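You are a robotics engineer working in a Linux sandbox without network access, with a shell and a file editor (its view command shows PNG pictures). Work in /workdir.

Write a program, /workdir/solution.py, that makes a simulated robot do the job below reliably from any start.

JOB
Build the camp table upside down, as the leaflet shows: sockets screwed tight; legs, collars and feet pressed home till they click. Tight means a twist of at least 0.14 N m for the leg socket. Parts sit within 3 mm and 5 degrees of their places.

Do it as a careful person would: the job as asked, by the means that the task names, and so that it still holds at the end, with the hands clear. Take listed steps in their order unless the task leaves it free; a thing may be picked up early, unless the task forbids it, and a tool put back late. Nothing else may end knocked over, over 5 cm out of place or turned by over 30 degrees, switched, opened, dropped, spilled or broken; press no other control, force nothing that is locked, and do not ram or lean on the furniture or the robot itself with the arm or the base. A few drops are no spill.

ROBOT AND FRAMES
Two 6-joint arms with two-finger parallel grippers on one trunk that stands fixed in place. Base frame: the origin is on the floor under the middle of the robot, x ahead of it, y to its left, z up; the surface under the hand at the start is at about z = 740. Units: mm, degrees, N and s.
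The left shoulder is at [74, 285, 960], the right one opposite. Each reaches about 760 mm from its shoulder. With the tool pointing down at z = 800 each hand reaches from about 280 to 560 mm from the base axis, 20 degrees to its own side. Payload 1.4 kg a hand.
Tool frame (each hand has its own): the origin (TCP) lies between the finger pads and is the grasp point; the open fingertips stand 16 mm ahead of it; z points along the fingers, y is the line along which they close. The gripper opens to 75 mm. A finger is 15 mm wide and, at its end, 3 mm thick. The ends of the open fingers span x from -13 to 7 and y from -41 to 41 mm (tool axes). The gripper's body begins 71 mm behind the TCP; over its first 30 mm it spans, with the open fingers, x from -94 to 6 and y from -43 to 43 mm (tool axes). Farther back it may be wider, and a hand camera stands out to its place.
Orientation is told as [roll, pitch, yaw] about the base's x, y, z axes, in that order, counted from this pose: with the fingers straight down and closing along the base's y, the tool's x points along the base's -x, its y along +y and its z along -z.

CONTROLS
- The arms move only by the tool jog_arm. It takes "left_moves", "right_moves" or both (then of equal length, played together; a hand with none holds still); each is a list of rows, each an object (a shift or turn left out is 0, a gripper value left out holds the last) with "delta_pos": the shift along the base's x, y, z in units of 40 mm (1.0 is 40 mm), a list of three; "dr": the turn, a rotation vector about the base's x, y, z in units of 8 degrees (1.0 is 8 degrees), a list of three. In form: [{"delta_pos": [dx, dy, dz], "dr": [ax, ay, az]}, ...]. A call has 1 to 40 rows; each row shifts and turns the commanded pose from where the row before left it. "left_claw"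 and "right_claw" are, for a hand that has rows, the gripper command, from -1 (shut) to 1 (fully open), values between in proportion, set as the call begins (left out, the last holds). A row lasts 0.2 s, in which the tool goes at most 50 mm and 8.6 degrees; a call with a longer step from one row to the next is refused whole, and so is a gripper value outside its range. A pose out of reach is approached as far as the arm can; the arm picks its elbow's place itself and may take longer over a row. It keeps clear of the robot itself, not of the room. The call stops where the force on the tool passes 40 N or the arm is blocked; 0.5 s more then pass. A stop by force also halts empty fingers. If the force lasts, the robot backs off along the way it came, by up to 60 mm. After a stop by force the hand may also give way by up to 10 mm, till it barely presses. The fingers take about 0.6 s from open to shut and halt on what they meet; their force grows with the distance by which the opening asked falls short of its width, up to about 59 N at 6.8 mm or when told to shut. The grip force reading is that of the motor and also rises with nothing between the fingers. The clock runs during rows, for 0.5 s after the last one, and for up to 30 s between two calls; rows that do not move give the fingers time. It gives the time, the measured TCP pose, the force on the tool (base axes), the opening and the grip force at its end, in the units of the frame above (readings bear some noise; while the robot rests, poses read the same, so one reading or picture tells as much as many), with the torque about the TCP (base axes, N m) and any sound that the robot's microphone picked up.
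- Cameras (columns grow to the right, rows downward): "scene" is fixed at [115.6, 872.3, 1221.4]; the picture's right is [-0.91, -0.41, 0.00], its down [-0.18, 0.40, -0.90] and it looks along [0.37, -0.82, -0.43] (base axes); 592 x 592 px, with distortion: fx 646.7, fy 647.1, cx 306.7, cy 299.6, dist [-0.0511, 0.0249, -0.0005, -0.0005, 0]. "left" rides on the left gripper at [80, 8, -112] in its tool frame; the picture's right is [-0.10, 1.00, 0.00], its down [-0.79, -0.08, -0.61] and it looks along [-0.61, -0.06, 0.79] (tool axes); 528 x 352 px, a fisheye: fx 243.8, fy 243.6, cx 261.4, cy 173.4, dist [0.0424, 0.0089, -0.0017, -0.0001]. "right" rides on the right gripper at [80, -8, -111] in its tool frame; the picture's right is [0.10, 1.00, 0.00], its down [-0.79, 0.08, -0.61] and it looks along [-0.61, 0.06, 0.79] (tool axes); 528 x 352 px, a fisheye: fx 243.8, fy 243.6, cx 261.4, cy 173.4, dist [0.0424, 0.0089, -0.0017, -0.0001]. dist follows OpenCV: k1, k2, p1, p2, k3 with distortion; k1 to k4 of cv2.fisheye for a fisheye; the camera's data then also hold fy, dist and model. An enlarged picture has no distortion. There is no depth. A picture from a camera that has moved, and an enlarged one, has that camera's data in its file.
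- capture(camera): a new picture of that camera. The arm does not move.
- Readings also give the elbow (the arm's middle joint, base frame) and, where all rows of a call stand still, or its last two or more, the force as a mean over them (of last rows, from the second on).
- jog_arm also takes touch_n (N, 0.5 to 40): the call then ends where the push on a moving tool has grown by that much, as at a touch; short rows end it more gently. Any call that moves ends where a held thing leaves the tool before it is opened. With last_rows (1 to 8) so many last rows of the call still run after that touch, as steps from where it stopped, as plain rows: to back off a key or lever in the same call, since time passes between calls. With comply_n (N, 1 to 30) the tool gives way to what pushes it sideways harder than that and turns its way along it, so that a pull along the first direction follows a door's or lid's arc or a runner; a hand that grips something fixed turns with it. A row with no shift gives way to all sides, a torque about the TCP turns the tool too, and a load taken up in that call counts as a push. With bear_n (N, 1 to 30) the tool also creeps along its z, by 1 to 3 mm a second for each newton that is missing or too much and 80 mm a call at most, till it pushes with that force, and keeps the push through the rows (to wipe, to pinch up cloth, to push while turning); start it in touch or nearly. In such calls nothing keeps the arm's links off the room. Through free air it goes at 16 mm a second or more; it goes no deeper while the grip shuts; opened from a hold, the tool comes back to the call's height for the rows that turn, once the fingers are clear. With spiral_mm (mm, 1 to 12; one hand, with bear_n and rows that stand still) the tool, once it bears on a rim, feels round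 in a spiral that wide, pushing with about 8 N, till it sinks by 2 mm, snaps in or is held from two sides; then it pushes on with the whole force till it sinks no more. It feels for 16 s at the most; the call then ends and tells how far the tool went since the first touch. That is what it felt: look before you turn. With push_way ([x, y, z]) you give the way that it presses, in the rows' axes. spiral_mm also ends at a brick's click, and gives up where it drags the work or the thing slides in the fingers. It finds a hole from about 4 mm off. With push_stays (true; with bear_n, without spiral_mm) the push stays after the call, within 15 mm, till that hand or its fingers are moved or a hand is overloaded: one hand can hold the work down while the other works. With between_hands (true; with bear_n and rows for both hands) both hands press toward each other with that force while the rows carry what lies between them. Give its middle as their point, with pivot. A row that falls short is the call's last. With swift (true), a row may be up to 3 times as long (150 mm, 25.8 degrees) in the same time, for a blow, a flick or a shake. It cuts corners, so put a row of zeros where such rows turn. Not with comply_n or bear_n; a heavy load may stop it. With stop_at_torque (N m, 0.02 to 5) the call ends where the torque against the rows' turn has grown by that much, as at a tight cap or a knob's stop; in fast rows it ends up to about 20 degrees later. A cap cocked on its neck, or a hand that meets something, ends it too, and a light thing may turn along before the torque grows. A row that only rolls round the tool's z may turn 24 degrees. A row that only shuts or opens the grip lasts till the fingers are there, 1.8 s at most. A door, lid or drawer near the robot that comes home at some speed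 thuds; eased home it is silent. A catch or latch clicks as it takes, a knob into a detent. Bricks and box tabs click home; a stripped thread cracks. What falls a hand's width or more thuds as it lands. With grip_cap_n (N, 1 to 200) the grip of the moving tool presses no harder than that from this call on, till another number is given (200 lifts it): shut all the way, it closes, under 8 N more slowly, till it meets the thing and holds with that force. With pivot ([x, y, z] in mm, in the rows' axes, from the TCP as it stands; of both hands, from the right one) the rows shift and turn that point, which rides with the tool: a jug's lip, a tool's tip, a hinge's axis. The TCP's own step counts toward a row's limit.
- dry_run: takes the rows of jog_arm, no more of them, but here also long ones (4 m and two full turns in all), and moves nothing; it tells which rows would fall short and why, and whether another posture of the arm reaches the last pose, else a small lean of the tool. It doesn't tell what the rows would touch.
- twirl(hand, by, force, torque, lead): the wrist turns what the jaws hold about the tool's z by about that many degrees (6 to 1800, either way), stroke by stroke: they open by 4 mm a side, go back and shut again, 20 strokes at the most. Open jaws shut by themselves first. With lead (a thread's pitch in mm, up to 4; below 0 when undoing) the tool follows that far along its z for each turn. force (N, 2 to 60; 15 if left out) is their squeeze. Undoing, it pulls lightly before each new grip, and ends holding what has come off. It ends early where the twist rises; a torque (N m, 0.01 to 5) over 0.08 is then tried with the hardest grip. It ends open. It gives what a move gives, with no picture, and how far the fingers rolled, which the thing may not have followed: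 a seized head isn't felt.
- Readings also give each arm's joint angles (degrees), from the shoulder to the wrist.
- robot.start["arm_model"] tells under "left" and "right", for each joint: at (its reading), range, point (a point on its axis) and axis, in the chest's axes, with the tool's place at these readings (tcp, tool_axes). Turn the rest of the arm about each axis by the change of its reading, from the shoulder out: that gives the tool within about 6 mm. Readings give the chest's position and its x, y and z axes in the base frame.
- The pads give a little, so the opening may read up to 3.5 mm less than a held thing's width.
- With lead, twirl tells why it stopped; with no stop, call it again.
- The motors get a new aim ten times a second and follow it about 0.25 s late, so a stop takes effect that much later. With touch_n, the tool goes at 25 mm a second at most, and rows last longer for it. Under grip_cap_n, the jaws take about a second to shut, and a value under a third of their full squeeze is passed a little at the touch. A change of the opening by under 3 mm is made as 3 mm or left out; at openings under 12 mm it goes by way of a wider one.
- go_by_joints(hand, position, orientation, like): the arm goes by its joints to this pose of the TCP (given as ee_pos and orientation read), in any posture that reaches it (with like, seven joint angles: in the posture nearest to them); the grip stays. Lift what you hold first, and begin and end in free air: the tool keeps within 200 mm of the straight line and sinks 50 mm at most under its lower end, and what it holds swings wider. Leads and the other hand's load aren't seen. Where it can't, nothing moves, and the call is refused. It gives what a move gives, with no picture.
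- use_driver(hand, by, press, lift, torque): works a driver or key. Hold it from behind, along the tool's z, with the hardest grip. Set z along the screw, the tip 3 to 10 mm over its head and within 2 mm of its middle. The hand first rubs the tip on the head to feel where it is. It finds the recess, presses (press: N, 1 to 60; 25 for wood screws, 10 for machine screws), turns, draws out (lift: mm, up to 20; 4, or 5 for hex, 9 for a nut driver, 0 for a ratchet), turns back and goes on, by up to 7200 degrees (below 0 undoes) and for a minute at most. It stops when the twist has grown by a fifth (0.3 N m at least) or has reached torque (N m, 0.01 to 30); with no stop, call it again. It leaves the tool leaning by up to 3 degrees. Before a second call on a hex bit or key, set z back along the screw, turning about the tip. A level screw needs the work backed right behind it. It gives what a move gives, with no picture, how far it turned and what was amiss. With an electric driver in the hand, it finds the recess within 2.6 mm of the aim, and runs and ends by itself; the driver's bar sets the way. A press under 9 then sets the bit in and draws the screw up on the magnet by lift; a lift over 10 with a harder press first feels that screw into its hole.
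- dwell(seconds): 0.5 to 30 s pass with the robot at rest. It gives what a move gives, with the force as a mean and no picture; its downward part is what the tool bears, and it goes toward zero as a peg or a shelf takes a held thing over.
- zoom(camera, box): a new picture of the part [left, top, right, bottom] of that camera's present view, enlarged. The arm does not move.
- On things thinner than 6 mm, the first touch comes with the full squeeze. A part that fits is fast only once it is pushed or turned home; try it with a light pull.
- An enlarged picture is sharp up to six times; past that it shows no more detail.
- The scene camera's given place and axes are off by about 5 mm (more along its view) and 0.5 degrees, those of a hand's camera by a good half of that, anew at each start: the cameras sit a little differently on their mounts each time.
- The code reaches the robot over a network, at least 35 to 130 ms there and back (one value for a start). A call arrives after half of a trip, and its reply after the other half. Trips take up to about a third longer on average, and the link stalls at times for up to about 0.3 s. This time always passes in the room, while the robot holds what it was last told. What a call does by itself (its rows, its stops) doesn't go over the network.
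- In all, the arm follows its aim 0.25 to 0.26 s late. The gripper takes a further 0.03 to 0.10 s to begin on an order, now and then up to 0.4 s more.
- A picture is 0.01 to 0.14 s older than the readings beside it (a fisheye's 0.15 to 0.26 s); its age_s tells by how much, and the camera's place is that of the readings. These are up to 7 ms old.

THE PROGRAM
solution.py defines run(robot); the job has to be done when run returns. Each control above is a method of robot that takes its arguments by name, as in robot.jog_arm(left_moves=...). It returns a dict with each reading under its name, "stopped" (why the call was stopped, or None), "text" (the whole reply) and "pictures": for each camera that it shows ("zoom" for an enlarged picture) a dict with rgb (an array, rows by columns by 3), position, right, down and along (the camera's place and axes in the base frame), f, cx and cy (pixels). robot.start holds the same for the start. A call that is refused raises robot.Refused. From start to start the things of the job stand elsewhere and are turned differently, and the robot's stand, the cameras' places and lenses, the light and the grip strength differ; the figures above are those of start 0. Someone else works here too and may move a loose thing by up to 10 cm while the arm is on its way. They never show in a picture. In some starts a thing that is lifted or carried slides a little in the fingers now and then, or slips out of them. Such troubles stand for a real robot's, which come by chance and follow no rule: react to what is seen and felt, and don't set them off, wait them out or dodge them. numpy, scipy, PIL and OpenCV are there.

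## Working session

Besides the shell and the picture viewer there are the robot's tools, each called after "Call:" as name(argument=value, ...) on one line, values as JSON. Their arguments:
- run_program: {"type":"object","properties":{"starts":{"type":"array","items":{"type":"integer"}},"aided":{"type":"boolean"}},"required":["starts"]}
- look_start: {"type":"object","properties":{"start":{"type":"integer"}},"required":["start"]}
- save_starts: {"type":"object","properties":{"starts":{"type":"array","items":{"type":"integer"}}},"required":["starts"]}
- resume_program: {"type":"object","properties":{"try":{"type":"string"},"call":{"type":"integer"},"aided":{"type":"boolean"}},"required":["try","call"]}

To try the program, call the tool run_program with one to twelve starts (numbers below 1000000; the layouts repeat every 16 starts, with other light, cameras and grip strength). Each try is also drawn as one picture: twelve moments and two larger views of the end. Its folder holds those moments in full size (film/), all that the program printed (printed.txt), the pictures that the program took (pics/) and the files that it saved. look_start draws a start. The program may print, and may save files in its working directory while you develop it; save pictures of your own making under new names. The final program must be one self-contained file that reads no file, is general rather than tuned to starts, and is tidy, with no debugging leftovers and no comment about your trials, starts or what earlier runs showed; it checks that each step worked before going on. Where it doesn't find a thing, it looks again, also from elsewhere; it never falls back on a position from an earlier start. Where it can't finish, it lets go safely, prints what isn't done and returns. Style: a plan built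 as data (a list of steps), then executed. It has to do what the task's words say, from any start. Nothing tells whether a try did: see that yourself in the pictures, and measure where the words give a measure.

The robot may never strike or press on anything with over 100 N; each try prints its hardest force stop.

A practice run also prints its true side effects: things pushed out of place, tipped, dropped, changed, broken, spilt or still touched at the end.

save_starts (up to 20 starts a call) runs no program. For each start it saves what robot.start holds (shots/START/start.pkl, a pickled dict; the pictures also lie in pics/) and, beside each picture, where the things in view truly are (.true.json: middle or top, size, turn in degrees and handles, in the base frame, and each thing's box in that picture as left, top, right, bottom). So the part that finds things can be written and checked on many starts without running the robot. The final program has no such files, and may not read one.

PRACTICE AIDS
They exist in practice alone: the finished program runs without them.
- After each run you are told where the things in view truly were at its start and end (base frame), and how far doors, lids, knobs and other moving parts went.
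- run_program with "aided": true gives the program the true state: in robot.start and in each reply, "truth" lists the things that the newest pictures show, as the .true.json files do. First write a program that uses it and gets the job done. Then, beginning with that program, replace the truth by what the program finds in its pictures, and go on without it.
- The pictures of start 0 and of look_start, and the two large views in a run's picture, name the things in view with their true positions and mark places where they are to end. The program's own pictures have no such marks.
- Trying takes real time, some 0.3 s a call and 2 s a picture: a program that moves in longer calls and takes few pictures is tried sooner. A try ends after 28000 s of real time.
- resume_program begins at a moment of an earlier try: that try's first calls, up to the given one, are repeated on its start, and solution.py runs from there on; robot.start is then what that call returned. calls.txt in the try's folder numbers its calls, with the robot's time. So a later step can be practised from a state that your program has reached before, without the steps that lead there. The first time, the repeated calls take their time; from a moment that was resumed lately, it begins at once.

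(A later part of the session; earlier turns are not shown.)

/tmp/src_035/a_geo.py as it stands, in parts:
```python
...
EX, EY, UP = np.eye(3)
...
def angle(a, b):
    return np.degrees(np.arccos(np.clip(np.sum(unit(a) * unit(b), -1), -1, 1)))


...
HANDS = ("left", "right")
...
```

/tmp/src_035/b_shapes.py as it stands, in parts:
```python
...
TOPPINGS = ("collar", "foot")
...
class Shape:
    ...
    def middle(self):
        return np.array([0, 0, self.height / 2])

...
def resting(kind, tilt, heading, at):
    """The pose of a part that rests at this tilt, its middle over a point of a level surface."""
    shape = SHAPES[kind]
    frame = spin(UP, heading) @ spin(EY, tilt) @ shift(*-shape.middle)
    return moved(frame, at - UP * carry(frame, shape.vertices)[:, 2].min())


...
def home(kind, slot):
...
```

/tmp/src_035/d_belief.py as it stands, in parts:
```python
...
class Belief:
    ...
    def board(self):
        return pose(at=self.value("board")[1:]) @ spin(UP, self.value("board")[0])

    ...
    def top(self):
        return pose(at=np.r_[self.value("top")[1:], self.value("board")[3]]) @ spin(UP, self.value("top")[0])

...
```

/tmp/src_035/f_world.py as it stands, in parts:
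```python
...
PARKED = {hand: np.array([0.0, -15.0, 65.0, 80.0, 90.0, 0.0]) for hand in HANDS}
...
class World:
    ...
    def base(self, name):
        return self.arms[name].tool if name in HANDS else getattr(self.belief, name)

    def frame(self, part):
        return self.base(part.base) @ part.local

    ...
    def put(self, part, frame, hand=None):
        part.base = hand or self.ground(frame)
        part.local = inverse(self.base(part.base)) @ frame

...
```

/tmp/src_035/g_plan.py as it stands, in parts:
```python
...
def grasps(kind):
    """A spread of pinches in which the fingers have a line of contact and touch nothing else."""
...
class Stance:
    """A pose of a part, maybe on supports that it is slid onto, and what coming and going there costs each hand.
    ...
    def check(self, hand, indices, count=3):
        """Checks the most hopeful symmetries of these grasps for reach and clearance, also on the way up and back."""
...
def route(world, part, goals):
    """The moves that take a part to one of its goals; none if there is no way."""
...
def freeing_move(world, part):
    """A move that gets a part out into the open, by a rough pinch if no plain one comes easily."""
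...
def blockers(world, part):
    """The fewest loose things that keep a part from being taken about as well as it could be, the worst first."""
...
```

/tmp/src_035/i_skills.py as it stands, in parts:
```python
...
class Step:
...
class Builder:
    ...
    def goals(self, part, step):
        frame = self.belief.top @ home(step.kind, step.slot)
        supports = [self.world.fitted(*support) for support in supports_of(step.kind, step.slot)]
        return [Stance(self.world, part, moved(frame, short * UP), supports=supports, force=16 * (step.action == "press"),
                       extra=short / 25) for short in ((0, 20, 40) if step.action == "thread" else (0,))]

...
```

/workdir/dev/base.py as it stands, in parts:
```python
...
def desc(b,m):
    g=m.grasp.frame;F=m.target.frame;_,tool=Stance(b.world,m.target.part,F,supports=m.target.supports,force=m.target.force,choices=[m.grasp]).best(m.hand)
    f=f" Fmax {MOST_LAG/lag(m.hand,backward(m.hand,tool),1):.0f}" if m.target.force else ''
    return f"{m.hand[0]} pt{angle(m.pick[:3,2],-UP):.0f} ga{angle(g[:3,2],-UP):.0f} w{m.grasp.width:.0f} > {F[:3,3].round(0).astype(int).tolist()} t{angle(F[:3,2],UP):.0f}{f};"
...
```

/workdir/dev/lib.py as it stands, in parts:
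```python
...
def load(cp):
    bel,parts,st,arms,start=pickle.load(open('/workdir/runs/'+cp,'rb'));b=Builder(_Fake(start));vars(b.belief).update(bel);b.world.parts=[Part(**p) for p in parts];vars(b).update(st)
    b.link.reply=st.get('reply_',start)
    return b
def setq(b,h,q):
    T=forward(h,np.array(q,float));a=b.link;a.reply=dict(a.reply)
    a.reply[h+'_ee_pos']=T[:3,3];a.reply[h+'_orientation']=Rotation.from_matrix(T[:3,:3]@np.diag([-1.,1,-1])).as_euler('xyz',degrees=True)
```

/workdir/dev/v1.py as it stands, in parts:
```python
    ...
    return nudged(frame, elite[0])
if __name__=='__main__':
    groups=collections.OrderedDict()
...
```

View /tmp/t1.png

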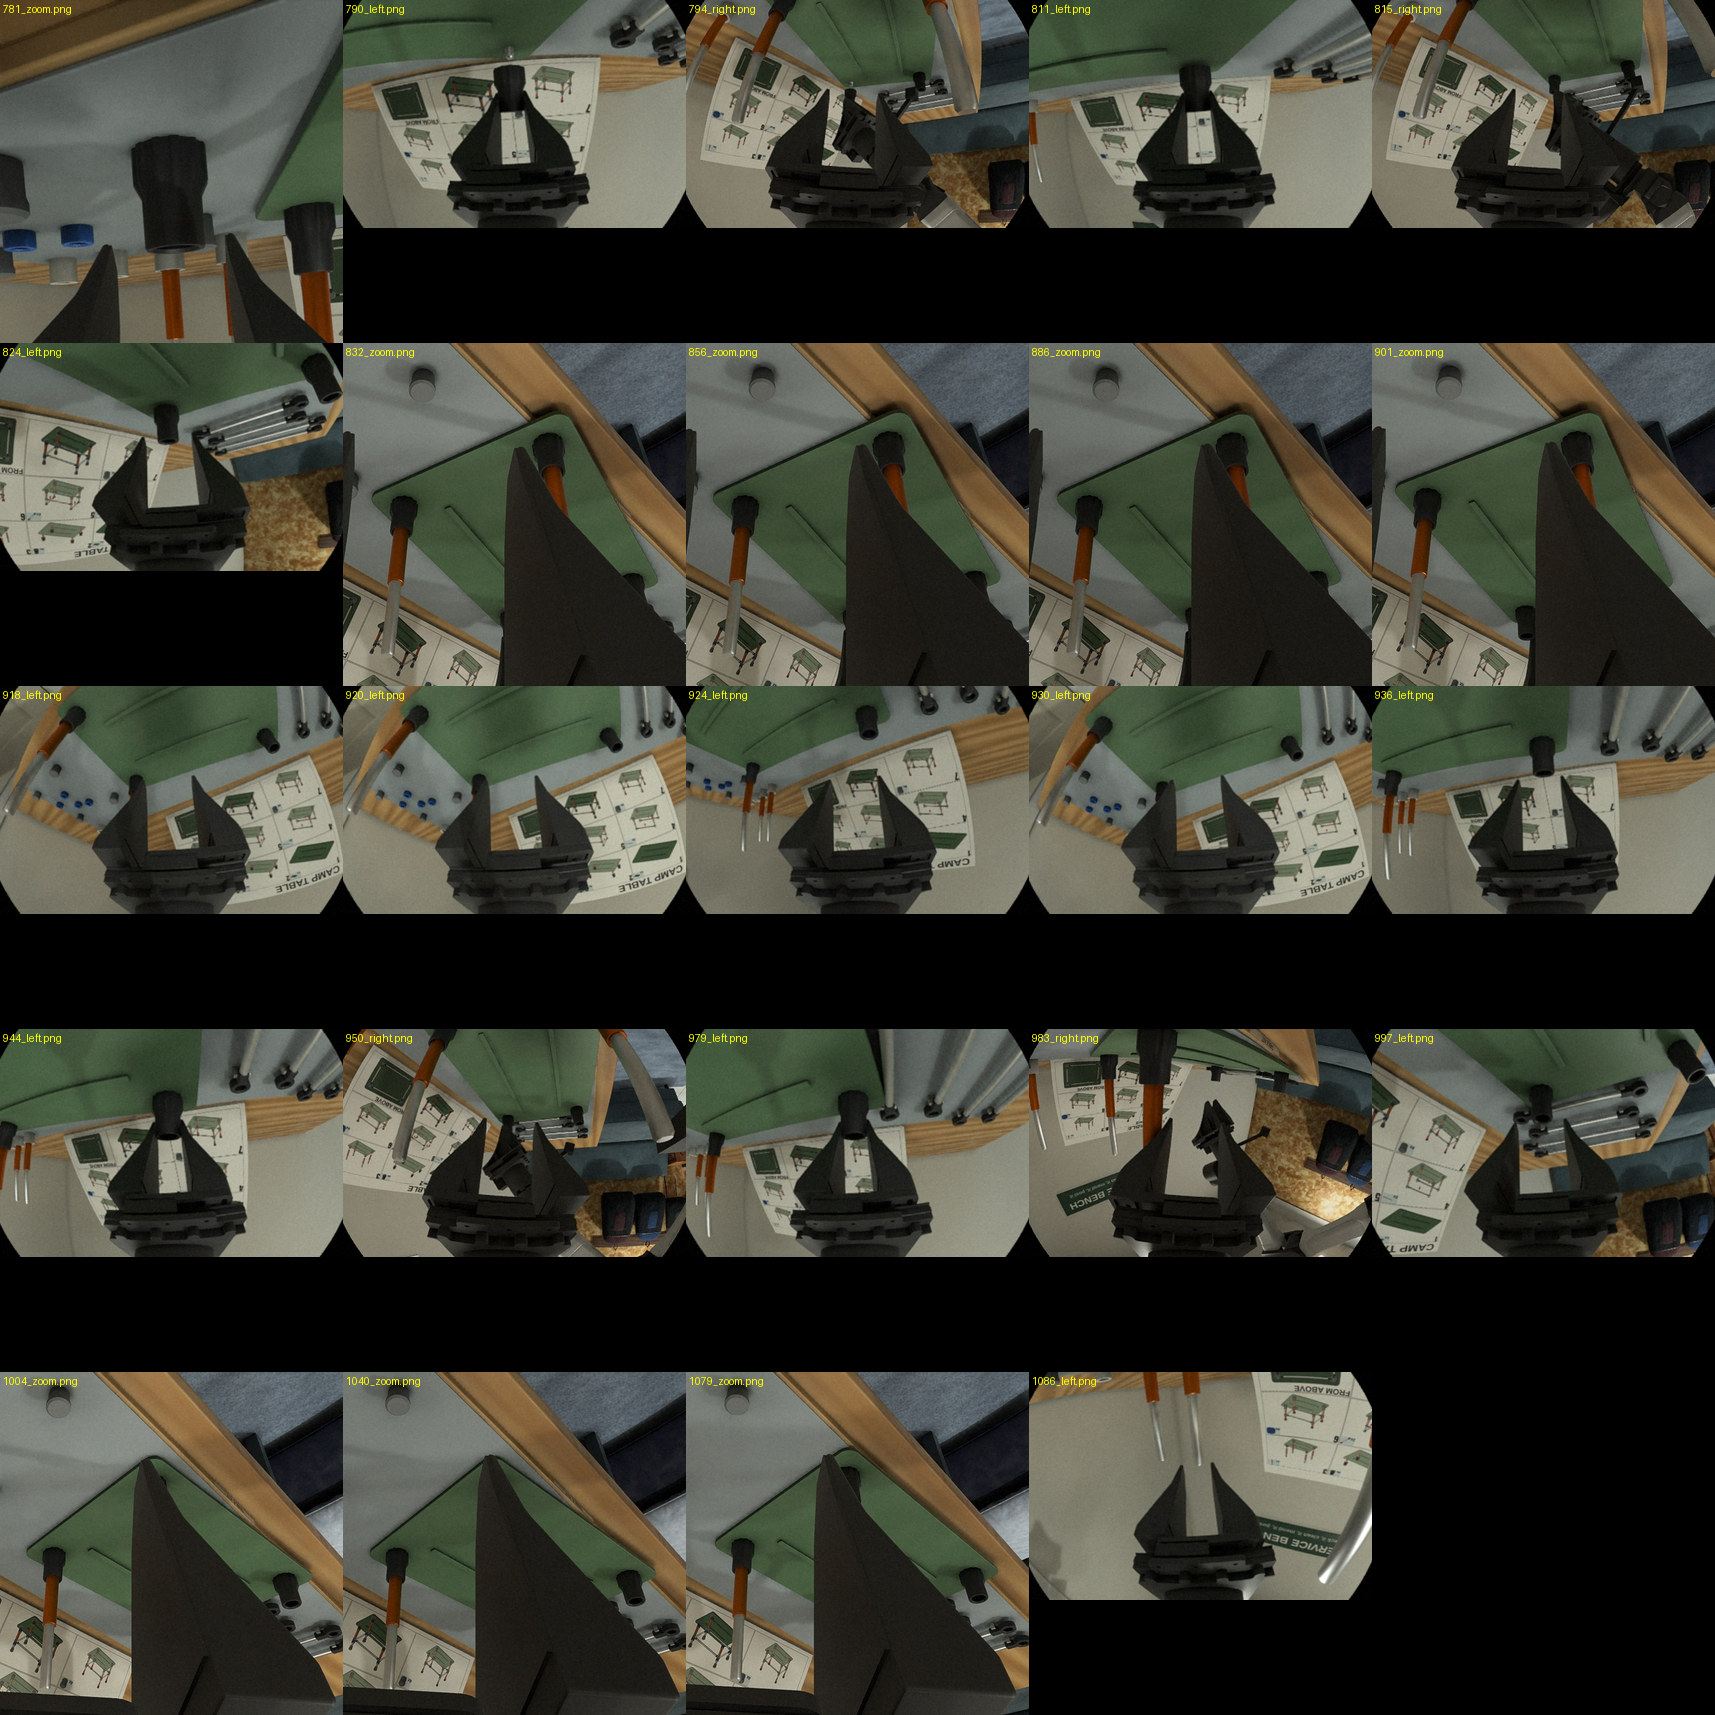

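View /tmp/t2.png

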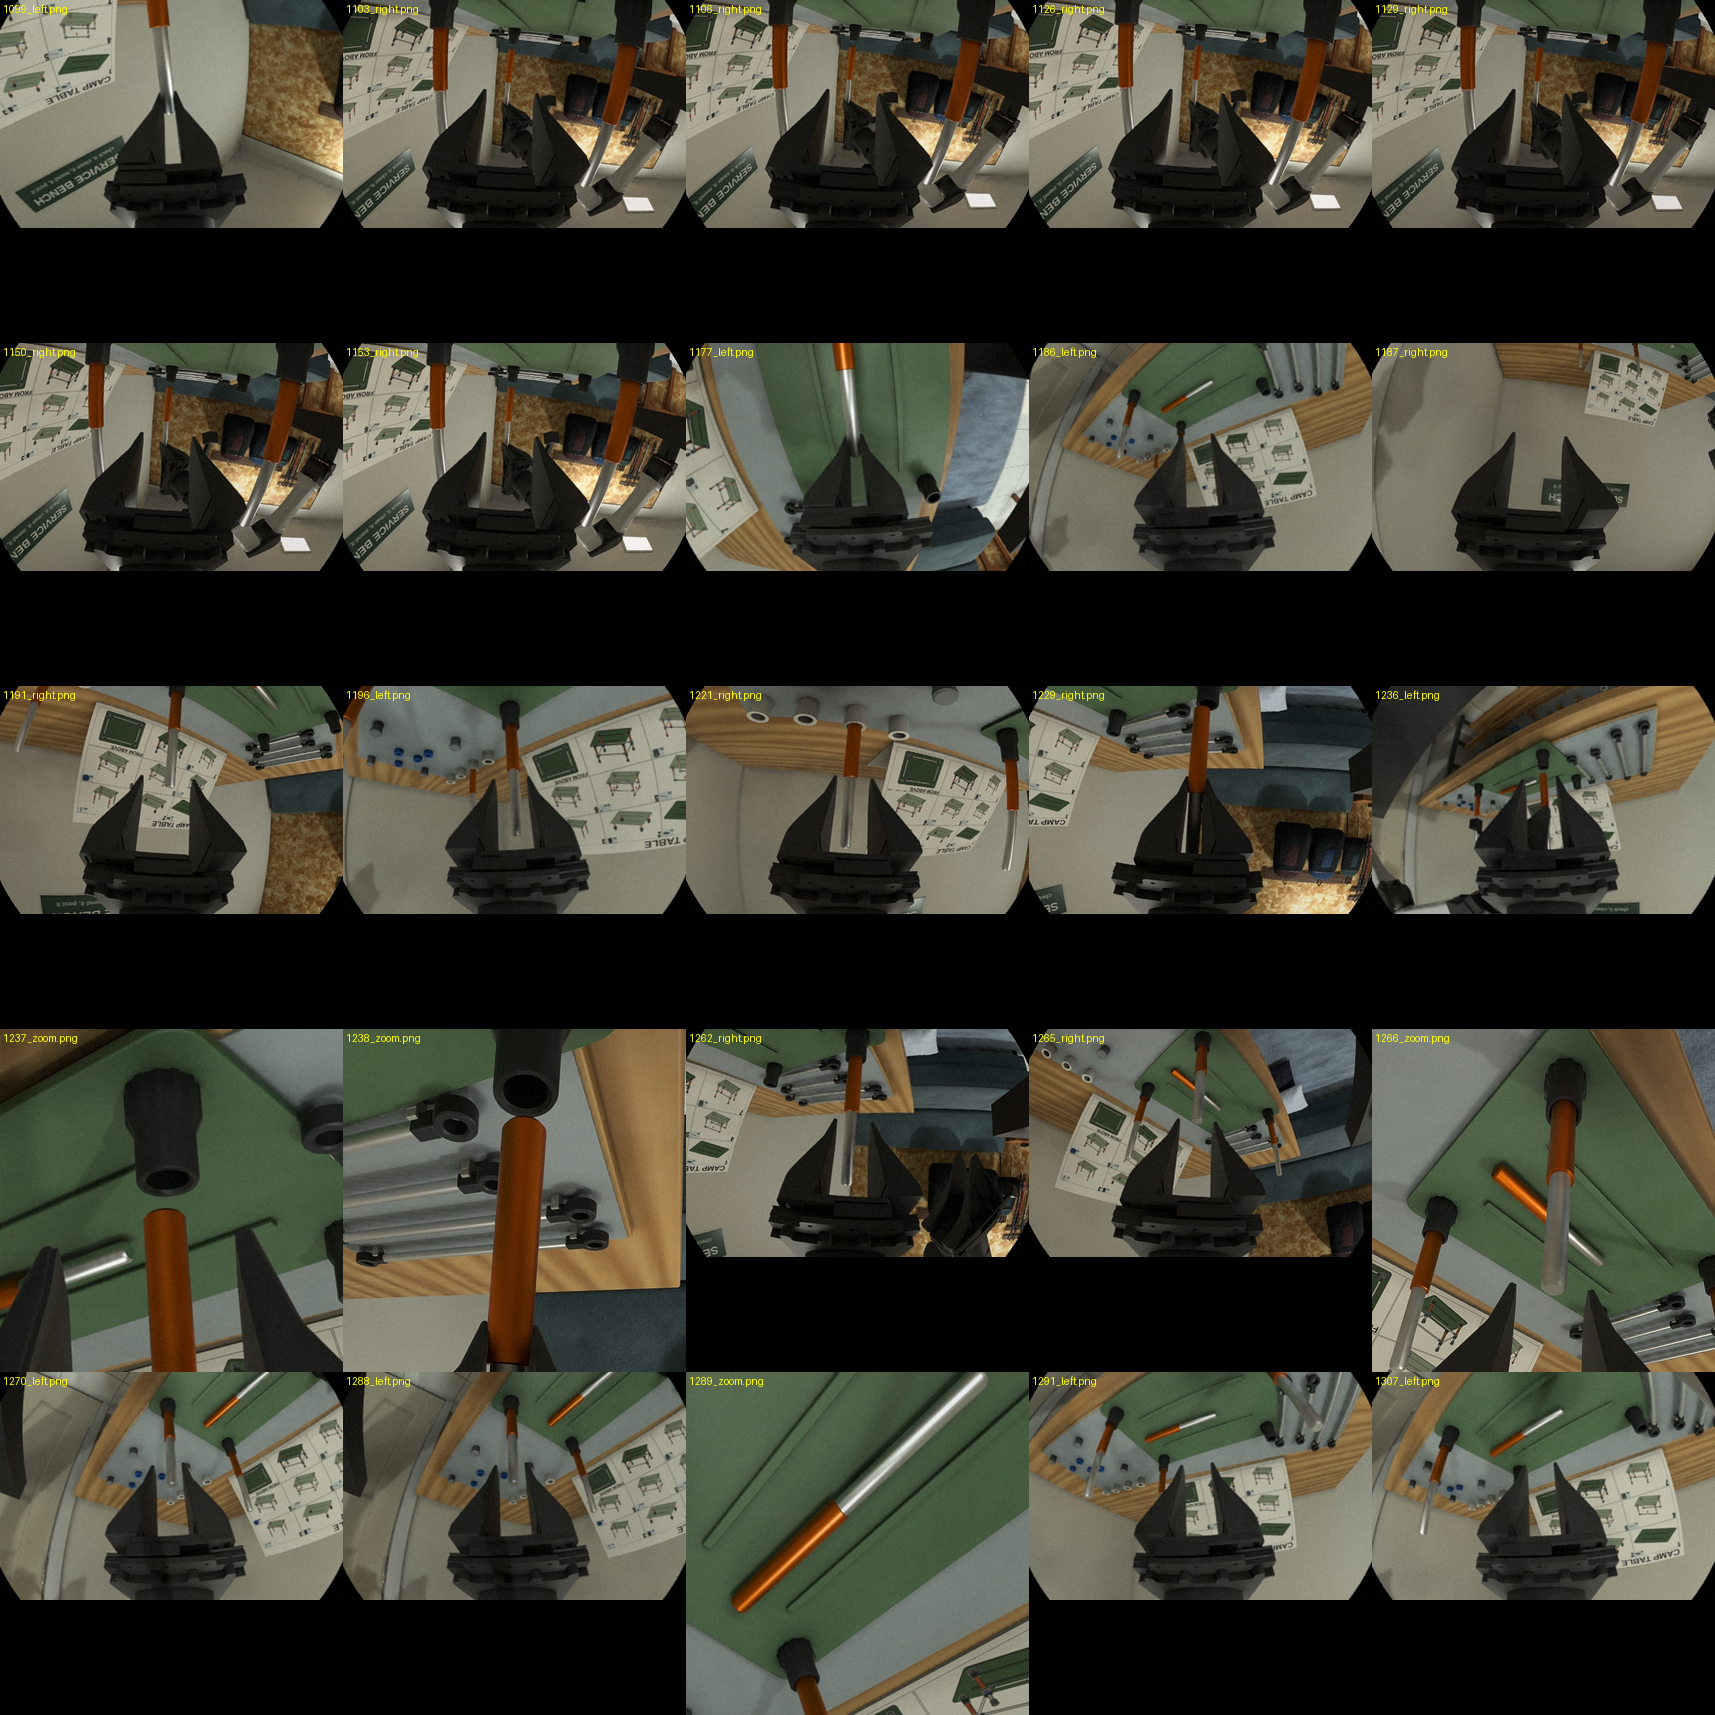

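```bash
cd /workdir; cat dev/base.py; cat > /tmp/e116.py <<'E'
exec(open('/workdir/dev/base.py').read())
b=load('033_start100/cp04.pkl') if os.path.exists('033_start100') else load('/workdir/runs/033_start100/cp04.pkl') if False else None
E
sed -n 1,174p src/d_belief.py | head -80
```

```text
exec(open('/workdir/dev/lib.py').read())
import sys,json,glob,time
KIT={0:(435,50),1:(435,100),2:(535,0),3:(485,0),4:(535,100),5:(435,200),6:(485,50),7:(535,-50),8:(485,50),9:(385,100),10:(485,50),11:(435,0),12:(535,-50),13:(385,0),14:(385,50),15:(435,50)}
NAMES={'leg socket':'socket','lock collar':'collar','rubber foot':'foot','table leg':'leg','long brace':'long brace','short brace':'short brace'}
def truth_frame(t):
    k=NAMES[t['name']]
    return k,pose(at=t['centre'])@spin(UP,t['yaw']-90*(k not in('long brace','short brace')))@spin(EY,t['tilt'])@shift(*-SHAPES[k].middle)
def fake(s):
    d=pickle.load(open(f'/workdir/shots/{s}/start.pkl','rb'));b=Builder(_Fake(d));b.belief.begin(np.array([0,*KIT[s%16],751.]));W=b.world;seen={}
    for h in HANDS: setq(b,h,PARKED[h])
    for f in glob.glob(f'/workdir/shots/{s}/pics/*.true.json'):
        for t in json.load(open(f))['things']:
            if NAMES[t['name']] in('socket','collar','foot'): seen[tuple(t['centre'])]=truth_frame(t)
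    for k,F in seen.values(): p=Part(k,'board',None);W.put(p,F);W.parts.append(p)
    return b
def desc(b,m):
    g=m.grasp.frame;F=m.target.frame;_,tool=Stance(b.world,m.target.part,F,supports=m.target.supports,force=m.target.force,choices=[m.grasp]).best(m.hand)
    f=f" Fmax {MOST_LAG/lag(m.hand,backward(m.hand,tool),1):.0f}" if m.target.force else ''
    return f"{m.hand[0]} pt{angle(m.pick[:3,2],-UP):.0f} ga{angle(g[:3,2],-UP):.0f} w{m.grasp.width:.0f} > {F[:3,3].round(0).astype(int).tolist()} t{angle(F[:3,2],UP):.0f}{f};"
def restore(s,state):
    d=pickle.load(open(f'/workdir/shots/{s%16}/start.pkl','rb'));b=Builder(_Fake(d));bel,parts,reply=state
    vars(b.belief).update(bel);b.world.parts=[Part(**p) for p in parts];b.link.reply={**d,**reply};return b
def truths(s):
    out=[]
    for f in glob.glob(f'/workdir/shots/{s%16}/pics/*.true.json'):
        for t in json.load(open(f))['things']:
            if NAMES[t['name']] in('socket','collar','foot'): out.append((NAMES[t['name']],tuple(np.array(t['centre'])-[*KIT[s%16],751]),t['tilt']))
    return sorted(set(out))
# ---------------------------------------------------------------- where hands, board and top truly are


def rim_runs(half, corner, height, material, eye=None):
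    """The straight edges of a slab's outline; sides that face the eye count at their foot."""
    runs = []
    for axis, sign in itertools.product((0, 1), (-1, 1)):
        outward, along = sign * np.eye(3)[axis], np.eye(3)[1 - axis] * (half[1 - axis] - corner)
        middle = outward * half[axis] + UP * (0 if eye is not None and eye @ outward > half[axis] else height)
        runs.append((middle - along, middle + along, outward, material))
    return runs


class Belief:
    """A Kalman filter over each arm's errors and the poses of the board and the table top.

    An arm's errors are: joint offsets, sag under weight, its mount, its camera's seat, and
    play in the joints, which only holds near the posture in which it was seen.
    """

    SPREADS = {"offset": [1.0, 1.5, 1.5, 2.0, 1.5, 2.0], "sag": [0.15, 0.3, 1.0, 1.0],
               "mount": [0.5, 0.8, 0.3, 5.0, 5.0, 4.0], "seat": [0.5, 0.5, 0.5, 4.0, 4.0, 5.0],
               "play": [0.08, 0.06, 0.06, 0.15, 0.15, 0.2]}
    PLAY_RANGE = 40.0

    def __init__(self, seats):
        self.seats, self.eyes = seats, dict(seats)
        self.last = {hand: np.zeros(6) for hand in HANDS}
        self.slots, self.spreads = {}, []
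        entries = [((hand, name), values) for hand in HANDS for name, values in self.SPREADS.items()]
        for key, values in entries + [("board", [0.4, 1.5, 1.5, 4.0]), ("top", [0.4, 1.5, 1.5])]:
            self.slots[key] = np.arange(len(values)) + len(self.spreads)
            self.spreads += values
        self.begin(np.zeros(4))

    def begin(self, top):
        """Starts afresh from a rough yaw and place of the top, which lies in the middle of the board."""
        self.state, self.covariance = np.zeros(len(self.spreads)), np.diag(np.square(self.spreads))
        self.state[self.slots["board"]], self.state[self.slots["top"]] = top, top[:3]
        both = np.r_[self.slots["board"][:3], self.slots["top"]]
        self.covariance[np.ix_(both, both)] += np.tile(np.diag(np.square([3.5, 18.0, 18.0])), (2, 2))

    def value(self, *key):
        return self.state[self.slots[key if len(key) > 1 else key[0]]]

    @property
    def board(self):
        return pose(at=self.value("board")[1:]) @ spin(UP, self.value("board")[0])

    @property
    def top(self):
        return pose(at=np.r_[self.value("top")[1:], self.value("board")[3]]) @ spin(UP, self.value("top")[0])

    def kept(self, hand, joints):
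        return np.exp(-norm(joints - self.last[hand]) / self.PLAY_RANGE)

    def camera(self, hand, joints):
        bent = joints + self.value(hand, "offset") + self.kept(hand, joints)[..., None] * self.value(hand, "play")
        bent[..., 1:5] += self.value(hand, "sag") * weight_torques(hand, joints)
        mount, seat = pose(at=MOUNT[hand]), self.value(hand, "seat")
        return (nudged(mount, self.value(hand, "mount")) @ inverse(mount) @ forward(hand, bent)
                @ self.seats[hand] @ pose(rotation(seat[:3]), seat[3:]))

    def tool(self, hand, joints):
        return self.camera(hand, joints) @ inverse(self.eyes[hand])

    def joints_for(self, hand, tool, rounds=4):
        """The joint readings at which the fingers truly are at these poses."""
        joints = backward(hand, tool)
        for _ in range(rounds):
            joints = backward(hand, tool @ inverse(self.tool(hand, joints)) @ forward(hand, joints))
        return joints

    def guess_joints(self, hand, tool):
        """The same within a few degrees, but quickly."""
        return backward(hand, tool) - self.value(hand, "offset")

    def loosen(self, key, spreads):
        """Notes that the board or the top may have been pushed."""
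        slots = self.slots[key][:3]
```

```bash
cd /workdir; cat dev/lib.py | head -40; cat > /tmp/e116.py <<'E'
exec(open('/workdir/dev/base.py').read())
def state(legs=(0,2,3),lying=True):
    b=load('033_start100/cp04.pkl');W=b.world
    for h in HANDS: setq(b,h,PARKED[h])
    off=b.belief.board[:3,3]-[535,100,751]
    b.belief.state[b.belief.slots['top']]=[5.4,479.5+off[0],138.5+off[1]]
    L=[p for p in W.parts if p.kind=='leg']
    for p,s in zip(L[::-1],legs): W.put(p,b.belief.top@home('leg',s));p.slot=s;p.done=True
    if lying: W.put(L[0],resting('leg',90,93,np.array([490,96,757.])+off))
    return b,W,L
if __name__=='__main__':
  for legs in((0,2,3),(0,2)):
    b,W,L=state(legs);p=L[0];print(W.middle(p),W.frame(p)[:3,2])
    st=Stance(W,p,W.frame(p))
    for h in HANDS:
        st.check(h,np.arange(len(st.grasps)),36)
        print(h,[(round(angle(g.frame[:3,2],-UP)),int(g.frame[2,3]),round(c,1)) for g,c in zip(st.grasps,st.costs[h].min(1)) if np.isfinite(c)])
    for s in(1,3):
        if s in legs: continue
        G=b.goals(p,Step('leg',s,'press'))
        for h in HANDS:
            G[0].check(h,np.arange(len(st.grasps)),36)
            print('goal',s,h,[(round(angle(g.frame[:3,2],-UP)),int(g.frame[2,3]),round(c,1)) for g,c in zip(st.grasps,G[0].costs[h].min(1)) if np.isfinite(c)])
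        t=time.time();print('route',[desc(b,m) for m in route(W,p,b.goals(p,Step('leg',s,'press')))],time.time()-t)
    print('freeing',freeing_move(W,p) and desc(b,freeing_move(W,p)),[(o.kind) for o in blockers(W,p)])
E
OMP_NUM_THREADS=1 python /tmp/e116.py
```

```text
import glob,os
_src=os.environ.get('SRC','/workdir/src')
for _f in sorted(glob.glob(_src+'/[a-z]_*.py')): exec(compile(open(_f).read(),_f,'exec'),globals())
np.set_printoptions(precision=2,suppress=True,linewidth=170)

import pickle
def undump(p):
    def fat(v):
        if isinstance(v,list): return [fat(x) for x in v]
        if isinstance(v,tuple) and len(v) and isinstance(v[0],str) and v[0]=='view':
            rgb=cv2.imdecode(v[1],1);w=View(dict(v[3],rgb=rgb),v[4]);w.hidden=np.unpackbits(v[2])[:w.hidden.size].reshape(w.hidden.shape).copy();w.slack=v[5];return w
        return v
    return fat(pickle.load(open(p,'rb')))
def draw(v,lines,path=None):
    from PIL import Image
    im=np.clip(v.rgb*(150/max(np.percentile(v.rgb,80),40)),0,255).astype(np.uint8)
    cs,_=cv2.findContours(v.hidden,cv2.RETR_LIST,cv2.CHAIN_APPROX_NONE);cv2.drawContours(im,cs,-1,(255,255,0),1)
    for l in lines:
        for u in v.project(l.points): cv2.circle(im,(int(round(u[0])),int(round(u[1]))),1,(255,0,0),-1)
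    if path: Image.fromarray(im).save(path)
    return im
class _Fake:
    def __init__(s,start): s.start=start
def load(cp):
    bel,parts,st,arms,start=pickle.load(open('/workdir/runs/'+cp,'rb'));b=Builder(_Fake(start));vars(b.belief).update(bel);b.world.parts=[Part(**p) for p in parts];vars(b).update(st)
    b.link.reply=st.get('reply_',start)
    return b
def setq(b,h,q):
    T=forward(h,np.array(q,float));a=b.link;a.reply=dict(a.reply)
    a.reply[h+'_ee_pos']=T[:3,3];a.reply[h+'_orientation']=Rotation.from_matrix(T[:3,:3]@np.diag([-1.,1,-1])).as_euler('xyz',degrees=True)
[506.05  87.59 764.56] [-0.05  1.    0.  ]
left []
right []
goal 1 left [(80, 79, np.float64(3.4)), (70, 79, np.float64(1.9)), (70, 56, np.float64(4.7)), (60, 80, np.float64(1.6)), (60, 56, np.float64(1.6)), (50, 82, np.float64(1.5)), (50, 59, np.float64(1.5)), (50, 36, np.float64(2.1)), (40, 83, np.float64(1.4)), (40, 60, np.float64(1.4)), (40, 36, np.float64(1.9)), (30, 84, np.float64(1.4)), (30, 60, np.float64(1.3)), (30, 37, np.float64(1.9)), (20, 84, np.float64(1.7)), (20, 64, np.float64(1.4)), (40, 86, np.float64(0.9)), (50, 85, np.float64(1.0)), (60, 83, np.float64(1.2)), (60, 60, np.float64(1.1)), (60, 37, np.float64(1.7)), (70, 82, np.float64(1.3)), (70, 58, np.float64(1.4)), (80, 80, np.float64(1.9)), (80, 151, np.float64(2.7)), (80, 133, np.float64(2.7)), (80, 115, np.float64(2.7)), (70, 151, np.float64(2.1)), (70, 133, np.float64(2.1)), (70, 115, np.float64(2.1)), (70, 100, np.float64(2.0)), (60, 152, np.float64(2.0)), (60, 134, np.float64(1.7)), (60, 116, np.float64(1.7)), (60, 101, np.float64(1.7)), (50, 154, np.float64(2.0)), (50, 136, np.float64(1.8)), (50, 118, np.float64(1.5)), (50, 103, np.float64(1.5)), (40, 155, np.float64(1.9)), (40, 137, np.float64(1.9)), (40, 119, np.float64(1.6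)), (40, 104, np.float64(1.5)), (30, 156, np.float64(1.9)), (30, 138, np.float64(1.8)), (30, 120, np.float64(1.8)), (30, 105, np.float64(1.7)), (20, 156, np.float64(2.2)), (20, 141, np.float64(2.0)), (20, 123, np.float64(1.9)), (20, 105, np.float64(1.8)), (10, 106, np.float64(2.1)), (20, 141, np.float64(1.5)), (20, 123, np.float64(1.1)), (20, 105, np.float64(0.9)), (30, 156, np.float64(0.8)), (30, 141, np.float64(0.7)), (30, 123, np.float64(0.7)), (40, 158, np.float64(0.8)), (40, 140, np.float64(0.9)), (40, 122, np.float64(0.8)), (50, 157, np.float64(1.0)), (50, 139, np.float64(1.0)), (50, 121, np.float64(1.0)), (60, 155, np.float64(1.2)), (60, 137, np.float64(1.2)), (60, 119, np.float64(1.2)), (70, 136, np.float64(1.3)), (70, 154, np.float64(1.3)), (70, 118, np.float64(1.3)), (70, 100, np.float64(1.3)), (80, 134, np.float64(1.3)), (80, 152, np.float64(1.4)), (80, 116, np.float64(1.3)), (80, 98, np.float64(1.3)), (90, 133, np.float64(1.2)), (90, 151, np.float64(1.2)), (90, 115, np.float64(1.4)), (90, 97, np.float64(2.2))]
goal 1 right [(80, 80, np.float64(5.8)), (80, 134, np.float64(6.2)), (80, 152, np.float64(6.5)), (80, 116, np.float64(6.0)), (80, 98, np.float64(5.8)), (90, 133, np.float64(6.0)), (90, 151, np.float64(6.0)), (90, 115, np.float64(5.9)), (90, 97, np.float64(6.2)), (100, 132, np.float64(6.3)), (100, 150, np.float64(6.3)), (110, 150, np.float64(6.6))]
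route [] 0.4791553020477295
freeing None []
[506.05  87.59 764.56] [-0.05  1.    0.  ]
left []
right []
goal 1 left [(80, 79, np.float64(3.4)), (70, 79, np.float64(1.9)), (70, 56, np.float64(4.7)), (60, 80, np.float64(1.6)), (60, 56, np.float64(1.6)), (50, 82, np.float64(1.5)), (50, 59, np.float64(1.5)), (50, 36, np.float64(2.1)), (40, 83, np.float64(1.4)), (40, 60, np.float64(1.4)), (40, 36, np.float64(1.9)), (30, 84, np.float64(1.4)), (30, 60, np.float64(1.3)), (30, 37, np.float64(1.9)), (20, 84, np.float64(1.7)), (20, 64, np.float64(1.4)), (40, 86, np.float64(0.9)), (50, 85, np.float64(1.0)), (60, 83, np.float64(1.2)), (60, 60, np.float64(1.1)), (60, 37, np.float64(1.7)), (70, 82, np.float64(1.3)), (70, 58, np.float64(1.4)), (80, 80, np.float64(1.9)), (80, 151, np.float64(2.7)), (80, 133, np.float64(2.7)), (80, 115, np.float64(2.7)), (70, 151, np.float64(2.1)), (70, 133, np.float64(2.1)), (70, 115, np.float64(2.1)), (70, 100, np.float64(2.0)), (60, 152, np.float64(2.0)), (60, 134, np.float64(1.7)), (60, 116, np.float64(1.7)), (60, 101, np.float64(1.7)), (50, 154, np.float64(2.0)), (50, 136, np.float64(1.8)), (50, 118, np.float64(1.5)), (50, 103, np.float64(1.5)), (40, 155, np.float64(1.9)), (40, 137, np.float64(1.9)), (40, 119, np.float64(1.6)), (40, 104, np.float64(1.5)), (30, 156, np.float64(1.9)), (30, 138, np.float64(1.8)), (30, 120, np.float64(1.8)), (30, 105, np.float64(1.7)), (20, 156, np.float64(2.2)), (20, 141, np.float64(2.0)), (20, 123, np.float64(1.9)), (20, 105, np.float64(1.8)), (10, 106, np.float64(2.1)), (20, 141, np.float64(1.5)), (20, 123, np.float64(1.1)), (20, 105, np.float64(0.9)), (30, 156, np.float64(0.8)), (30, 141, np.float64(0.7)), (30, 123, np.float64(0.7)), (40, 158, np.float64(0.8)), (40, 140, np.float64(0.8)), (40, 122, np.float64(0.8)),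 (50, 157, np.float64(1.0)), (50, 139, np.float64(1.0)), (50, 121, np.float64(1.0)), (60, 155, np.float64(1.2)), (60, 137, np.float64(1.2)), (60, 119, np.float64(1.2)), (70, 136, np.float64(1.3)), (70, 154, np.float64(1.3)), (70, 118, np.float64(1.3)), (70, 100, np.float64(1.3)), (80, 134, np.float64(1.3)), (80, 152, np.float64(1.4)), (80, 116, np.float64(1.3)), (80, 98, np.float64(1.3)), (90, 133, np.float64(1.2)), (90, 151, np.float64(1.2)), (90, 115, np.float64(1.4)), (90, 97, np.float64(2.2))]
goal 1 right [(80, 80, np.float64(5.8)), (80, 134, np.float64(6.2)), (80, 152, np.float64(6.5)), (80, 116, np.float64(6.0)), (80, 98, np.float64(5.8)), (90, 133, np.float64(6.0)), (90, 151, np.float64(6.0)), (90, 115, np.float64(5.9)), (90, 97, np.float64(6.2)), (100, 132, np.float64(6.3)), (100, 150, np.float64(6.3)), (110, 150, np.float64(6.6))]
route [] 0.4051985740661621
goal 3 left [(80, 79, np.float64(1.9)), (70, 79, np.float64(1.1)), (70, 56, np.float64(1.3)), (60, 80, np.float64(1.0)), (60, 56, np.float64(1.0)), (50, 82, np.float64(1.0)), (50, 59, np.float64(1.0)), (50, 36, np.float64(1.6)), (40, 83, np.float64(0.9)), (40, 60, np.float64(0.9)), (40, 36, np.float64(1.5)), (30, 84, np.float64(0.8)), (30, 60, np.float64(0.8)), (30, 37, np.float64(1.4)), (20, 84, np.float64(0.7)), (20, 64, np.float64(0.7)), (40, 86, np.float64(0.7)), (50, 85, np.float64(0.8)), (60, 83, np.float64(0.9)), (60, 60, np.float64(0.9)), (60, 37, np.float64(1.4)), (70, 82, np.float64(1.0)), (70, 58, np.float64(0.9)), (70, 35, np.float64(1.3)), (80, 80, np.float64(1.1)), (80, 56, np.float64(1.1)), (80, 151, np.float64(1.9)), (80, 133, np.float64(1.8)), (80, 115, np.float64(1.6)), (70, 151, np.float64(1.2)), (70, 133, np.float64(1.1)), (70, 115, np.float64(1.1)), (70, 100, np.float64(1.1)), (60, 152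, np.float64(1.1)), (60, 134, np.float64(1.1)), (60, 116, np.float64(1.1)), (60, 101, np.float64(1.1)), (50, 154, np.float64(1.1)), (50, 136, np.float64(1.1)), (50, 118, np.float64(1.1)), (50, 103, np.float64(1.0)), (40, 155, np.float64(1.0)), (40, 137, np.float64(1.0)), (40, 119, np.float64(0.9)), (40, 104, np.float64(0.9)), (30, 156, np.float64(0.9)), (30, 138, np.float64(0.9)), (30, 120, np.float64(0.9)), (30, 105, np.float64(0.8)), (20, 156, np.float64(0.8)), (20, 141, np.float64(0.8)), (20, 123, np.float64(0.8)), (20, 105, np.float64(0.7)), (10, 156, np.float64(1.0)), (10, 142, np.float64(0.9)), (10, 124, np.float64(0.7)), (10, 106, np.float64(0.7)), (0, 157, np.float64(1.2)), (0, 142, np.float64(1.0)), (0, 124, np.float64(0.8)), (0, 106, np.float64(0.6)), (10, 156, np.float64(0.4)), (10, 142, np.float64(0.4)), (10, 124, np.float64(0.3)), (10, 106, np.float64(0.3)), (20, 156, np.float64(0.4)), (20, 141, np.float64(0.4)), (20, 123, np.float64(0.3)), (20, 105, np.float64(0.4)), (30, 156, np.float64(0.5)), (30, 141, np.float64(0.5)), (30, 123, np.float64(0.6)), (40, 158, np.float64(0.7)), (40, 140, np.float64(0.7)), (40, 122, np.float64(0.7)), (50, 157, np.float64(0.8)), (50, 139, np.float64(0.8)), (50, 121, np.float64(0.8)), (60, 155, np.float64(0.9)), (60, 137, np.float64(0.9)), (60, 119, np.float64(0.9)), (70, 136, np.float64(1.0)), (70, 154, np.float64(1.0)), (70, 118, np.float64(1.0)), (70, 100, np.float64(1.0)), (80, 134, np.float64(1.2)), (80, 152, np.float64(1.1)), (80, 116, np.float64(1.2)), (80, 98, np.float64(1.1)), (90, 151, np.float64(1.3))]
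goal 3 right [(50, 85, np.float64(2.4)), (60, 83, np.float64(2.6)), (60, 60, np.float64(2.6)), (60, 37, np.float64(3.0)), (70, 82, np.float64(2.7)), (70, 58, np.float64(2.7)), (70, 35, np.float64(3.2)), (80, 80, np.float64(3.2)), (80, 56, np.float64(3.2)), (90, 79, np.float64(4.4)), (50, 157, np.float64(2.8)), (50, 139, np.float64(2.6)), (50, 121, np.float64(2.6)), (60, 155, np.float64(2.9)), (60, 137, np.float64(2.8)), (60, 119, np.float64(2.7)), (70, 136, np.float64(2.9)), (70, 154, np.float64(2.9)), (70, 118, np.float64(2.8)), (70, 100, np.float64(2.7)), (80, 134, np.float64(2.8)), (80, 152, np.float64(2.8)), (80, 116, np.float64(2.7)), (80, 98, np.float64(2.7)), (90, 133, np.float64(3.1)), (90, 151, np.float64(3.2)), (90, 115, np.float64(3.1)), (90, 97, np.float64(3.8)), (100, 132, np.float64(4.4)), (100, 150, np.float64(4.3)), (100, 114, np.float64(5.4))]
route [] 0.4205038547515869
freeing None []
```

```bash
cd /workdir; cat > /tmp/e2.py <<'E'
__name__='x';exec(open('/tmp/e116.py').read())
b,W,L=state((),False);p=L[0];off=b.belief.board[:3,3]-[535,100,751]
for o in L[1:]: W.parts.remove(o)
for o in [q for q in W.parts if q.kind in TOPPINGS]: W.parts.remove(o)
print(off)
print([(round(angle(g.frame[:3,2],-UP)),g.width,int(g.frame[2,3]),round(g.frame[0,3],1)) for g in grasps('leg') if 55<angle(g.frame[:3,2],-UP)<125])
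for at in((490,96,757),(480,138,757),(480,-150,751)):
  for hd in(93,0,180,270):
    for dz in(-.5,0,.5):
      W.put(p,resting('leg',90,hd,np.array(at)+off+[0,0,dz]));st=Stance(W,p,W.frame(p));n0=[int(np.isfinite(st.costs[h].min(1)).sum()) for h in HANDS]
      for h in HANDS: st.check(h,np.arange(len(st.grasps)),36)
      print(at,hd,dz,n0,[int(np.isfinite(st.costs[h].min(1)).sum()) for h in HANDS],end=' | ')
    print()
E
OMP_NUM_THREADS=1 python /tmp/e2.py; grep -l "grasp <leg.*" runs/03*/out.txt | head -0; grep -h "refit leg" runs/03*/out.txt | awk '{for(i=1;i<=NF;i++) if($i=="tilt" && $(i+1)>45) print}' | head
```

```text
[16.05 -8.41 -0.44]
[(120, 16, 74, np.float64(8.2)), (120, 16, 50, np.float64(8.2)), (120, 16, 27, np.float64(8.2)), (120, 16, 4, np.float64(8.2)), (110, 16, 75, np.float64(8.9)), (110, 16, 52, np.float64(8.9)), (110, 16, 29, np.float64(8.9)), (110, 16, 5, np.float64(8.9)), (100, 16, 77, np.float64(5.9)), (100, 16, 54, np.float64(5.9)), (100, 16, 31, np.float64(5.9)), (100, 16, 7, np.float64(5.9)), (90, 16, 79, np.float64(6.0)), (90, 16, 55, np.float64(6.0)), (90, 16, 32, np.float64(6.0)), (90, 16, 9, np.float64(6.0)), (80, 16, 79, np.float64(2.0)), (80, 16, 56, np.float64(2.0)), (80, 16, 32, np.float64(2.0)), (80, 16, 9, np.float64(2.0)), (70, 16, 79, np.float64(1.9)), (70, 16, 56, np.float64(1.9)), (70, 16, 33, np.float64(1.9)), (70, 16, 9, np.float64(1.9)), (60, 16, 80, np.float64(1.7)), (60, 16, 56, np.float64(1.7)), (60, 16, 83, np.float64(-8.2)), (60, 16, 60, np.float64(-8.2)), (60, 16, 37, np.float64(-8.2)), (70, 16, 82, np.float64(-8.9)), (70, 16, 58, np.float64(-8.9)), (70, 16, 35, np.float64(-8.9)), (70, 16, 12, np.float64(-8.9)), (80, 16, 80, np.float64(-5.9)), (80, 16, 56, np.float64(-5.9)), (80, 16, 33, np.float64(-5.9)), (80, 16, 10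, np.float64(-5.9)), (90, 16, 55, np.float64(-6.0)), (90, 16, 79, np.float64(-6.0)), (90, 16, 32, np.float64(-6.0)), (90, 16, 8, np.float64(-6.0)), (100, 16, 78, np.float64(-2.0)), (100, 16, 55, np.float64(-2.0)), (100, 16, 31, np.float64(-2.0)), (100, 16, 8, np.float64(-2.0)), (110, 16, 78, np.float64(-1.9)), (110, 16, 54, np.float64(-1.9)), (110, 16, 31, np.float64(-1.9)), (110, 16, 8, np.float64(-1.9)), (120, 16, 78, np.float64(-1.7)), (120, 16, 54, np.float64(-1.7)), (120, 16, 31, np.float64(-1.7)), (120, 16, 8, np.float64(-1.7)), (120, 12, 146, np.float64(8.2)), (120, 12, 128, np.float64(8.2)), (120, 12, 110, np.float64(8.2)), (110, 12, 147, np.float64(8.9)), (110, 12, 129, np.float64(8.9)), (110, 12, 111, np.float64(8.9)), (100, 12, 149, np.float64(5.9)), (100, 12, 131, np.float64(5.9)), (100, 12, 113, np.float64(5.9)), (90, 12, 151, np.float64(6.0)), (90, 12, 133, np.float64(6.0)), (90, 12, 115, np.float64(6.0)), (80, 12, 151, np.float64(2.0)), (80, 12, 133, np.float64(2.0)), (80, 12, 115, np.float64(2.0)), (70, 12, 151, np.float64(1.9)), (70, 12, 133, np.float64(1.9)), (70, 12, 115, np.float64(1.9)), (70, 12, 100, np.float64(8.9)), (60, 12, 152, np.float64(1.7)), (60, 12, 134, np.float64(1.7)), (60, 12, 116, np.float64(1.7)), (60, 12, 101, np.float64(8.2)), (60, 12, 155, np.float64(-8.2)), (60, 12, 137, np.float64(-8.2)), (60, 12, 119, np.float64(-8.2)), (70, 12, 136, np.float64(-8.9)), (70, 12, 154, np.float64(-8.9)), (70, 12, 118, np.float64(-8.9)), (70, 12, 100, np.float64(-8.9)), (80, 12, 134, np.float64(-5.9)), (80, 12, 152, np.float64(-5.9)), (80, 12, 116, np.float64(-5.9)), (80, 12, 98, np.float64(-5.9)), (90, 12, 133, np.float64(-6.0)), (90, 12, 151, np.float64(-6.0)), (90, 12, 115, np.float64(-6.0)), (90, 12, 97, np.float64(-6.0)), (100, 12, 132, np.float64(-2.0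)), (100, 12, 150, np.float64(-2.0)), (100, 12, 114, np.float64(-2.0)), (100, 12, 96, np.float64(-2.0)), (110, 12, 150, np.float64(-1.9)), (110, 12, 132, np.float64(-1.9)), (110, 12, 114, np.float64(-1.9)), (110, 12, 96, np.float64(-1.9)), (120, 12, 150, np.float64(-1.7)), (120, 12, 132, np.float64(-1.7)), (120, 12, 114, np.float64(-1.7)), (120, 12, 96, np.float64(-1.7))]
(490, 96, 757) 93 -0.5 [0, 0] [0, 0] | (490, 96, 757) 93 0 [0, 0] [0, 0] | (490, 96, 757) 93 0.5 [0, 0] [0, 0] | 
(490, 96, 757) 0 -0.5 [0, 0] [0, 0] | (490, 96, 757) 0 0 [0, 0] [0, 0] | (490, 96, 757) 0 0.5 [0, 0] [0, 0] | 
(490, 96, 757) 180 -0.5 [0, 0] [0, 0] | (490, 96, 757) 180 0 [0, 0] [0, 0] | (490, 96, 757) 180 0.5 [0, 0] [0, 0] | 
(490, 96, 757) 270 -0.5 [0, 0] [0, 0] | (490, 96, 757) 270 0 [0, 0] [0, 0] | (490, 96, 757) 270 0.5 [0, 0] [0, 0] | 
(480, 138, 757) 93 -0.5 [0, 0] [0, 0] | (480, 138, 757) 93 0 [0, 0] [0, 0] | (480, 138, 757) 93 0.5 [0, 0] [0, 0] | 
(480, 138, 757) 0 -0.5 [0, 0] [0, 0] | (480, 138, 757) 0 0 [0, 0] [0, 0] | (480, 138, 757) 0 0.5 [0, 0] [0, 0] | 
(480, 138, 757) 180 -0.5 [0, 0] [0, 0] | (480, 138, 757) 180 0 [0, 0] [0, 0] | (480, 138, 757) 180 0.5 [0, 0] [0, 0] | 
(480, 138, 757) 270 -0.5 [0, 0] [0, 0] | (480, 138, 757) 270 0 [0, 0] [0, 0] | (480, 138, 757) 270 0.5 [0, 0] [0, 0] | 
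(480, -150, 751) 93 -0.5 [0, 0] [0, 0] | (480, -150, 751) 93 0 [0, 0] [0, 0] | (480, -150, 751) 93 0.5 [0, 0] [0, 0] | 
(480, -150, 751) 0 -0.5 [0, 0] [0, 0] | (480, -150, 751) 0 0 [0, 0] [0, 0] | (480, -150, 751) 0 0.5 [0, 0] [0, 0] | 
(480, -150, 751) 180 -0.5 [0, 0] [0, 0] | (480, -150, 751) 180 0 [0, 0] [0, 0] | (480, -150, 751) 180 0.5 [0, 0] [0, 0] | 
(480, -150, 751) 270 -0.5 [0, 0] [0, 0] | (480, -150, 751) 270 0 [0, 0] [0, 0] | (480, -150, 751) 270 0.5 [0, 0] [0, 0] | 
```

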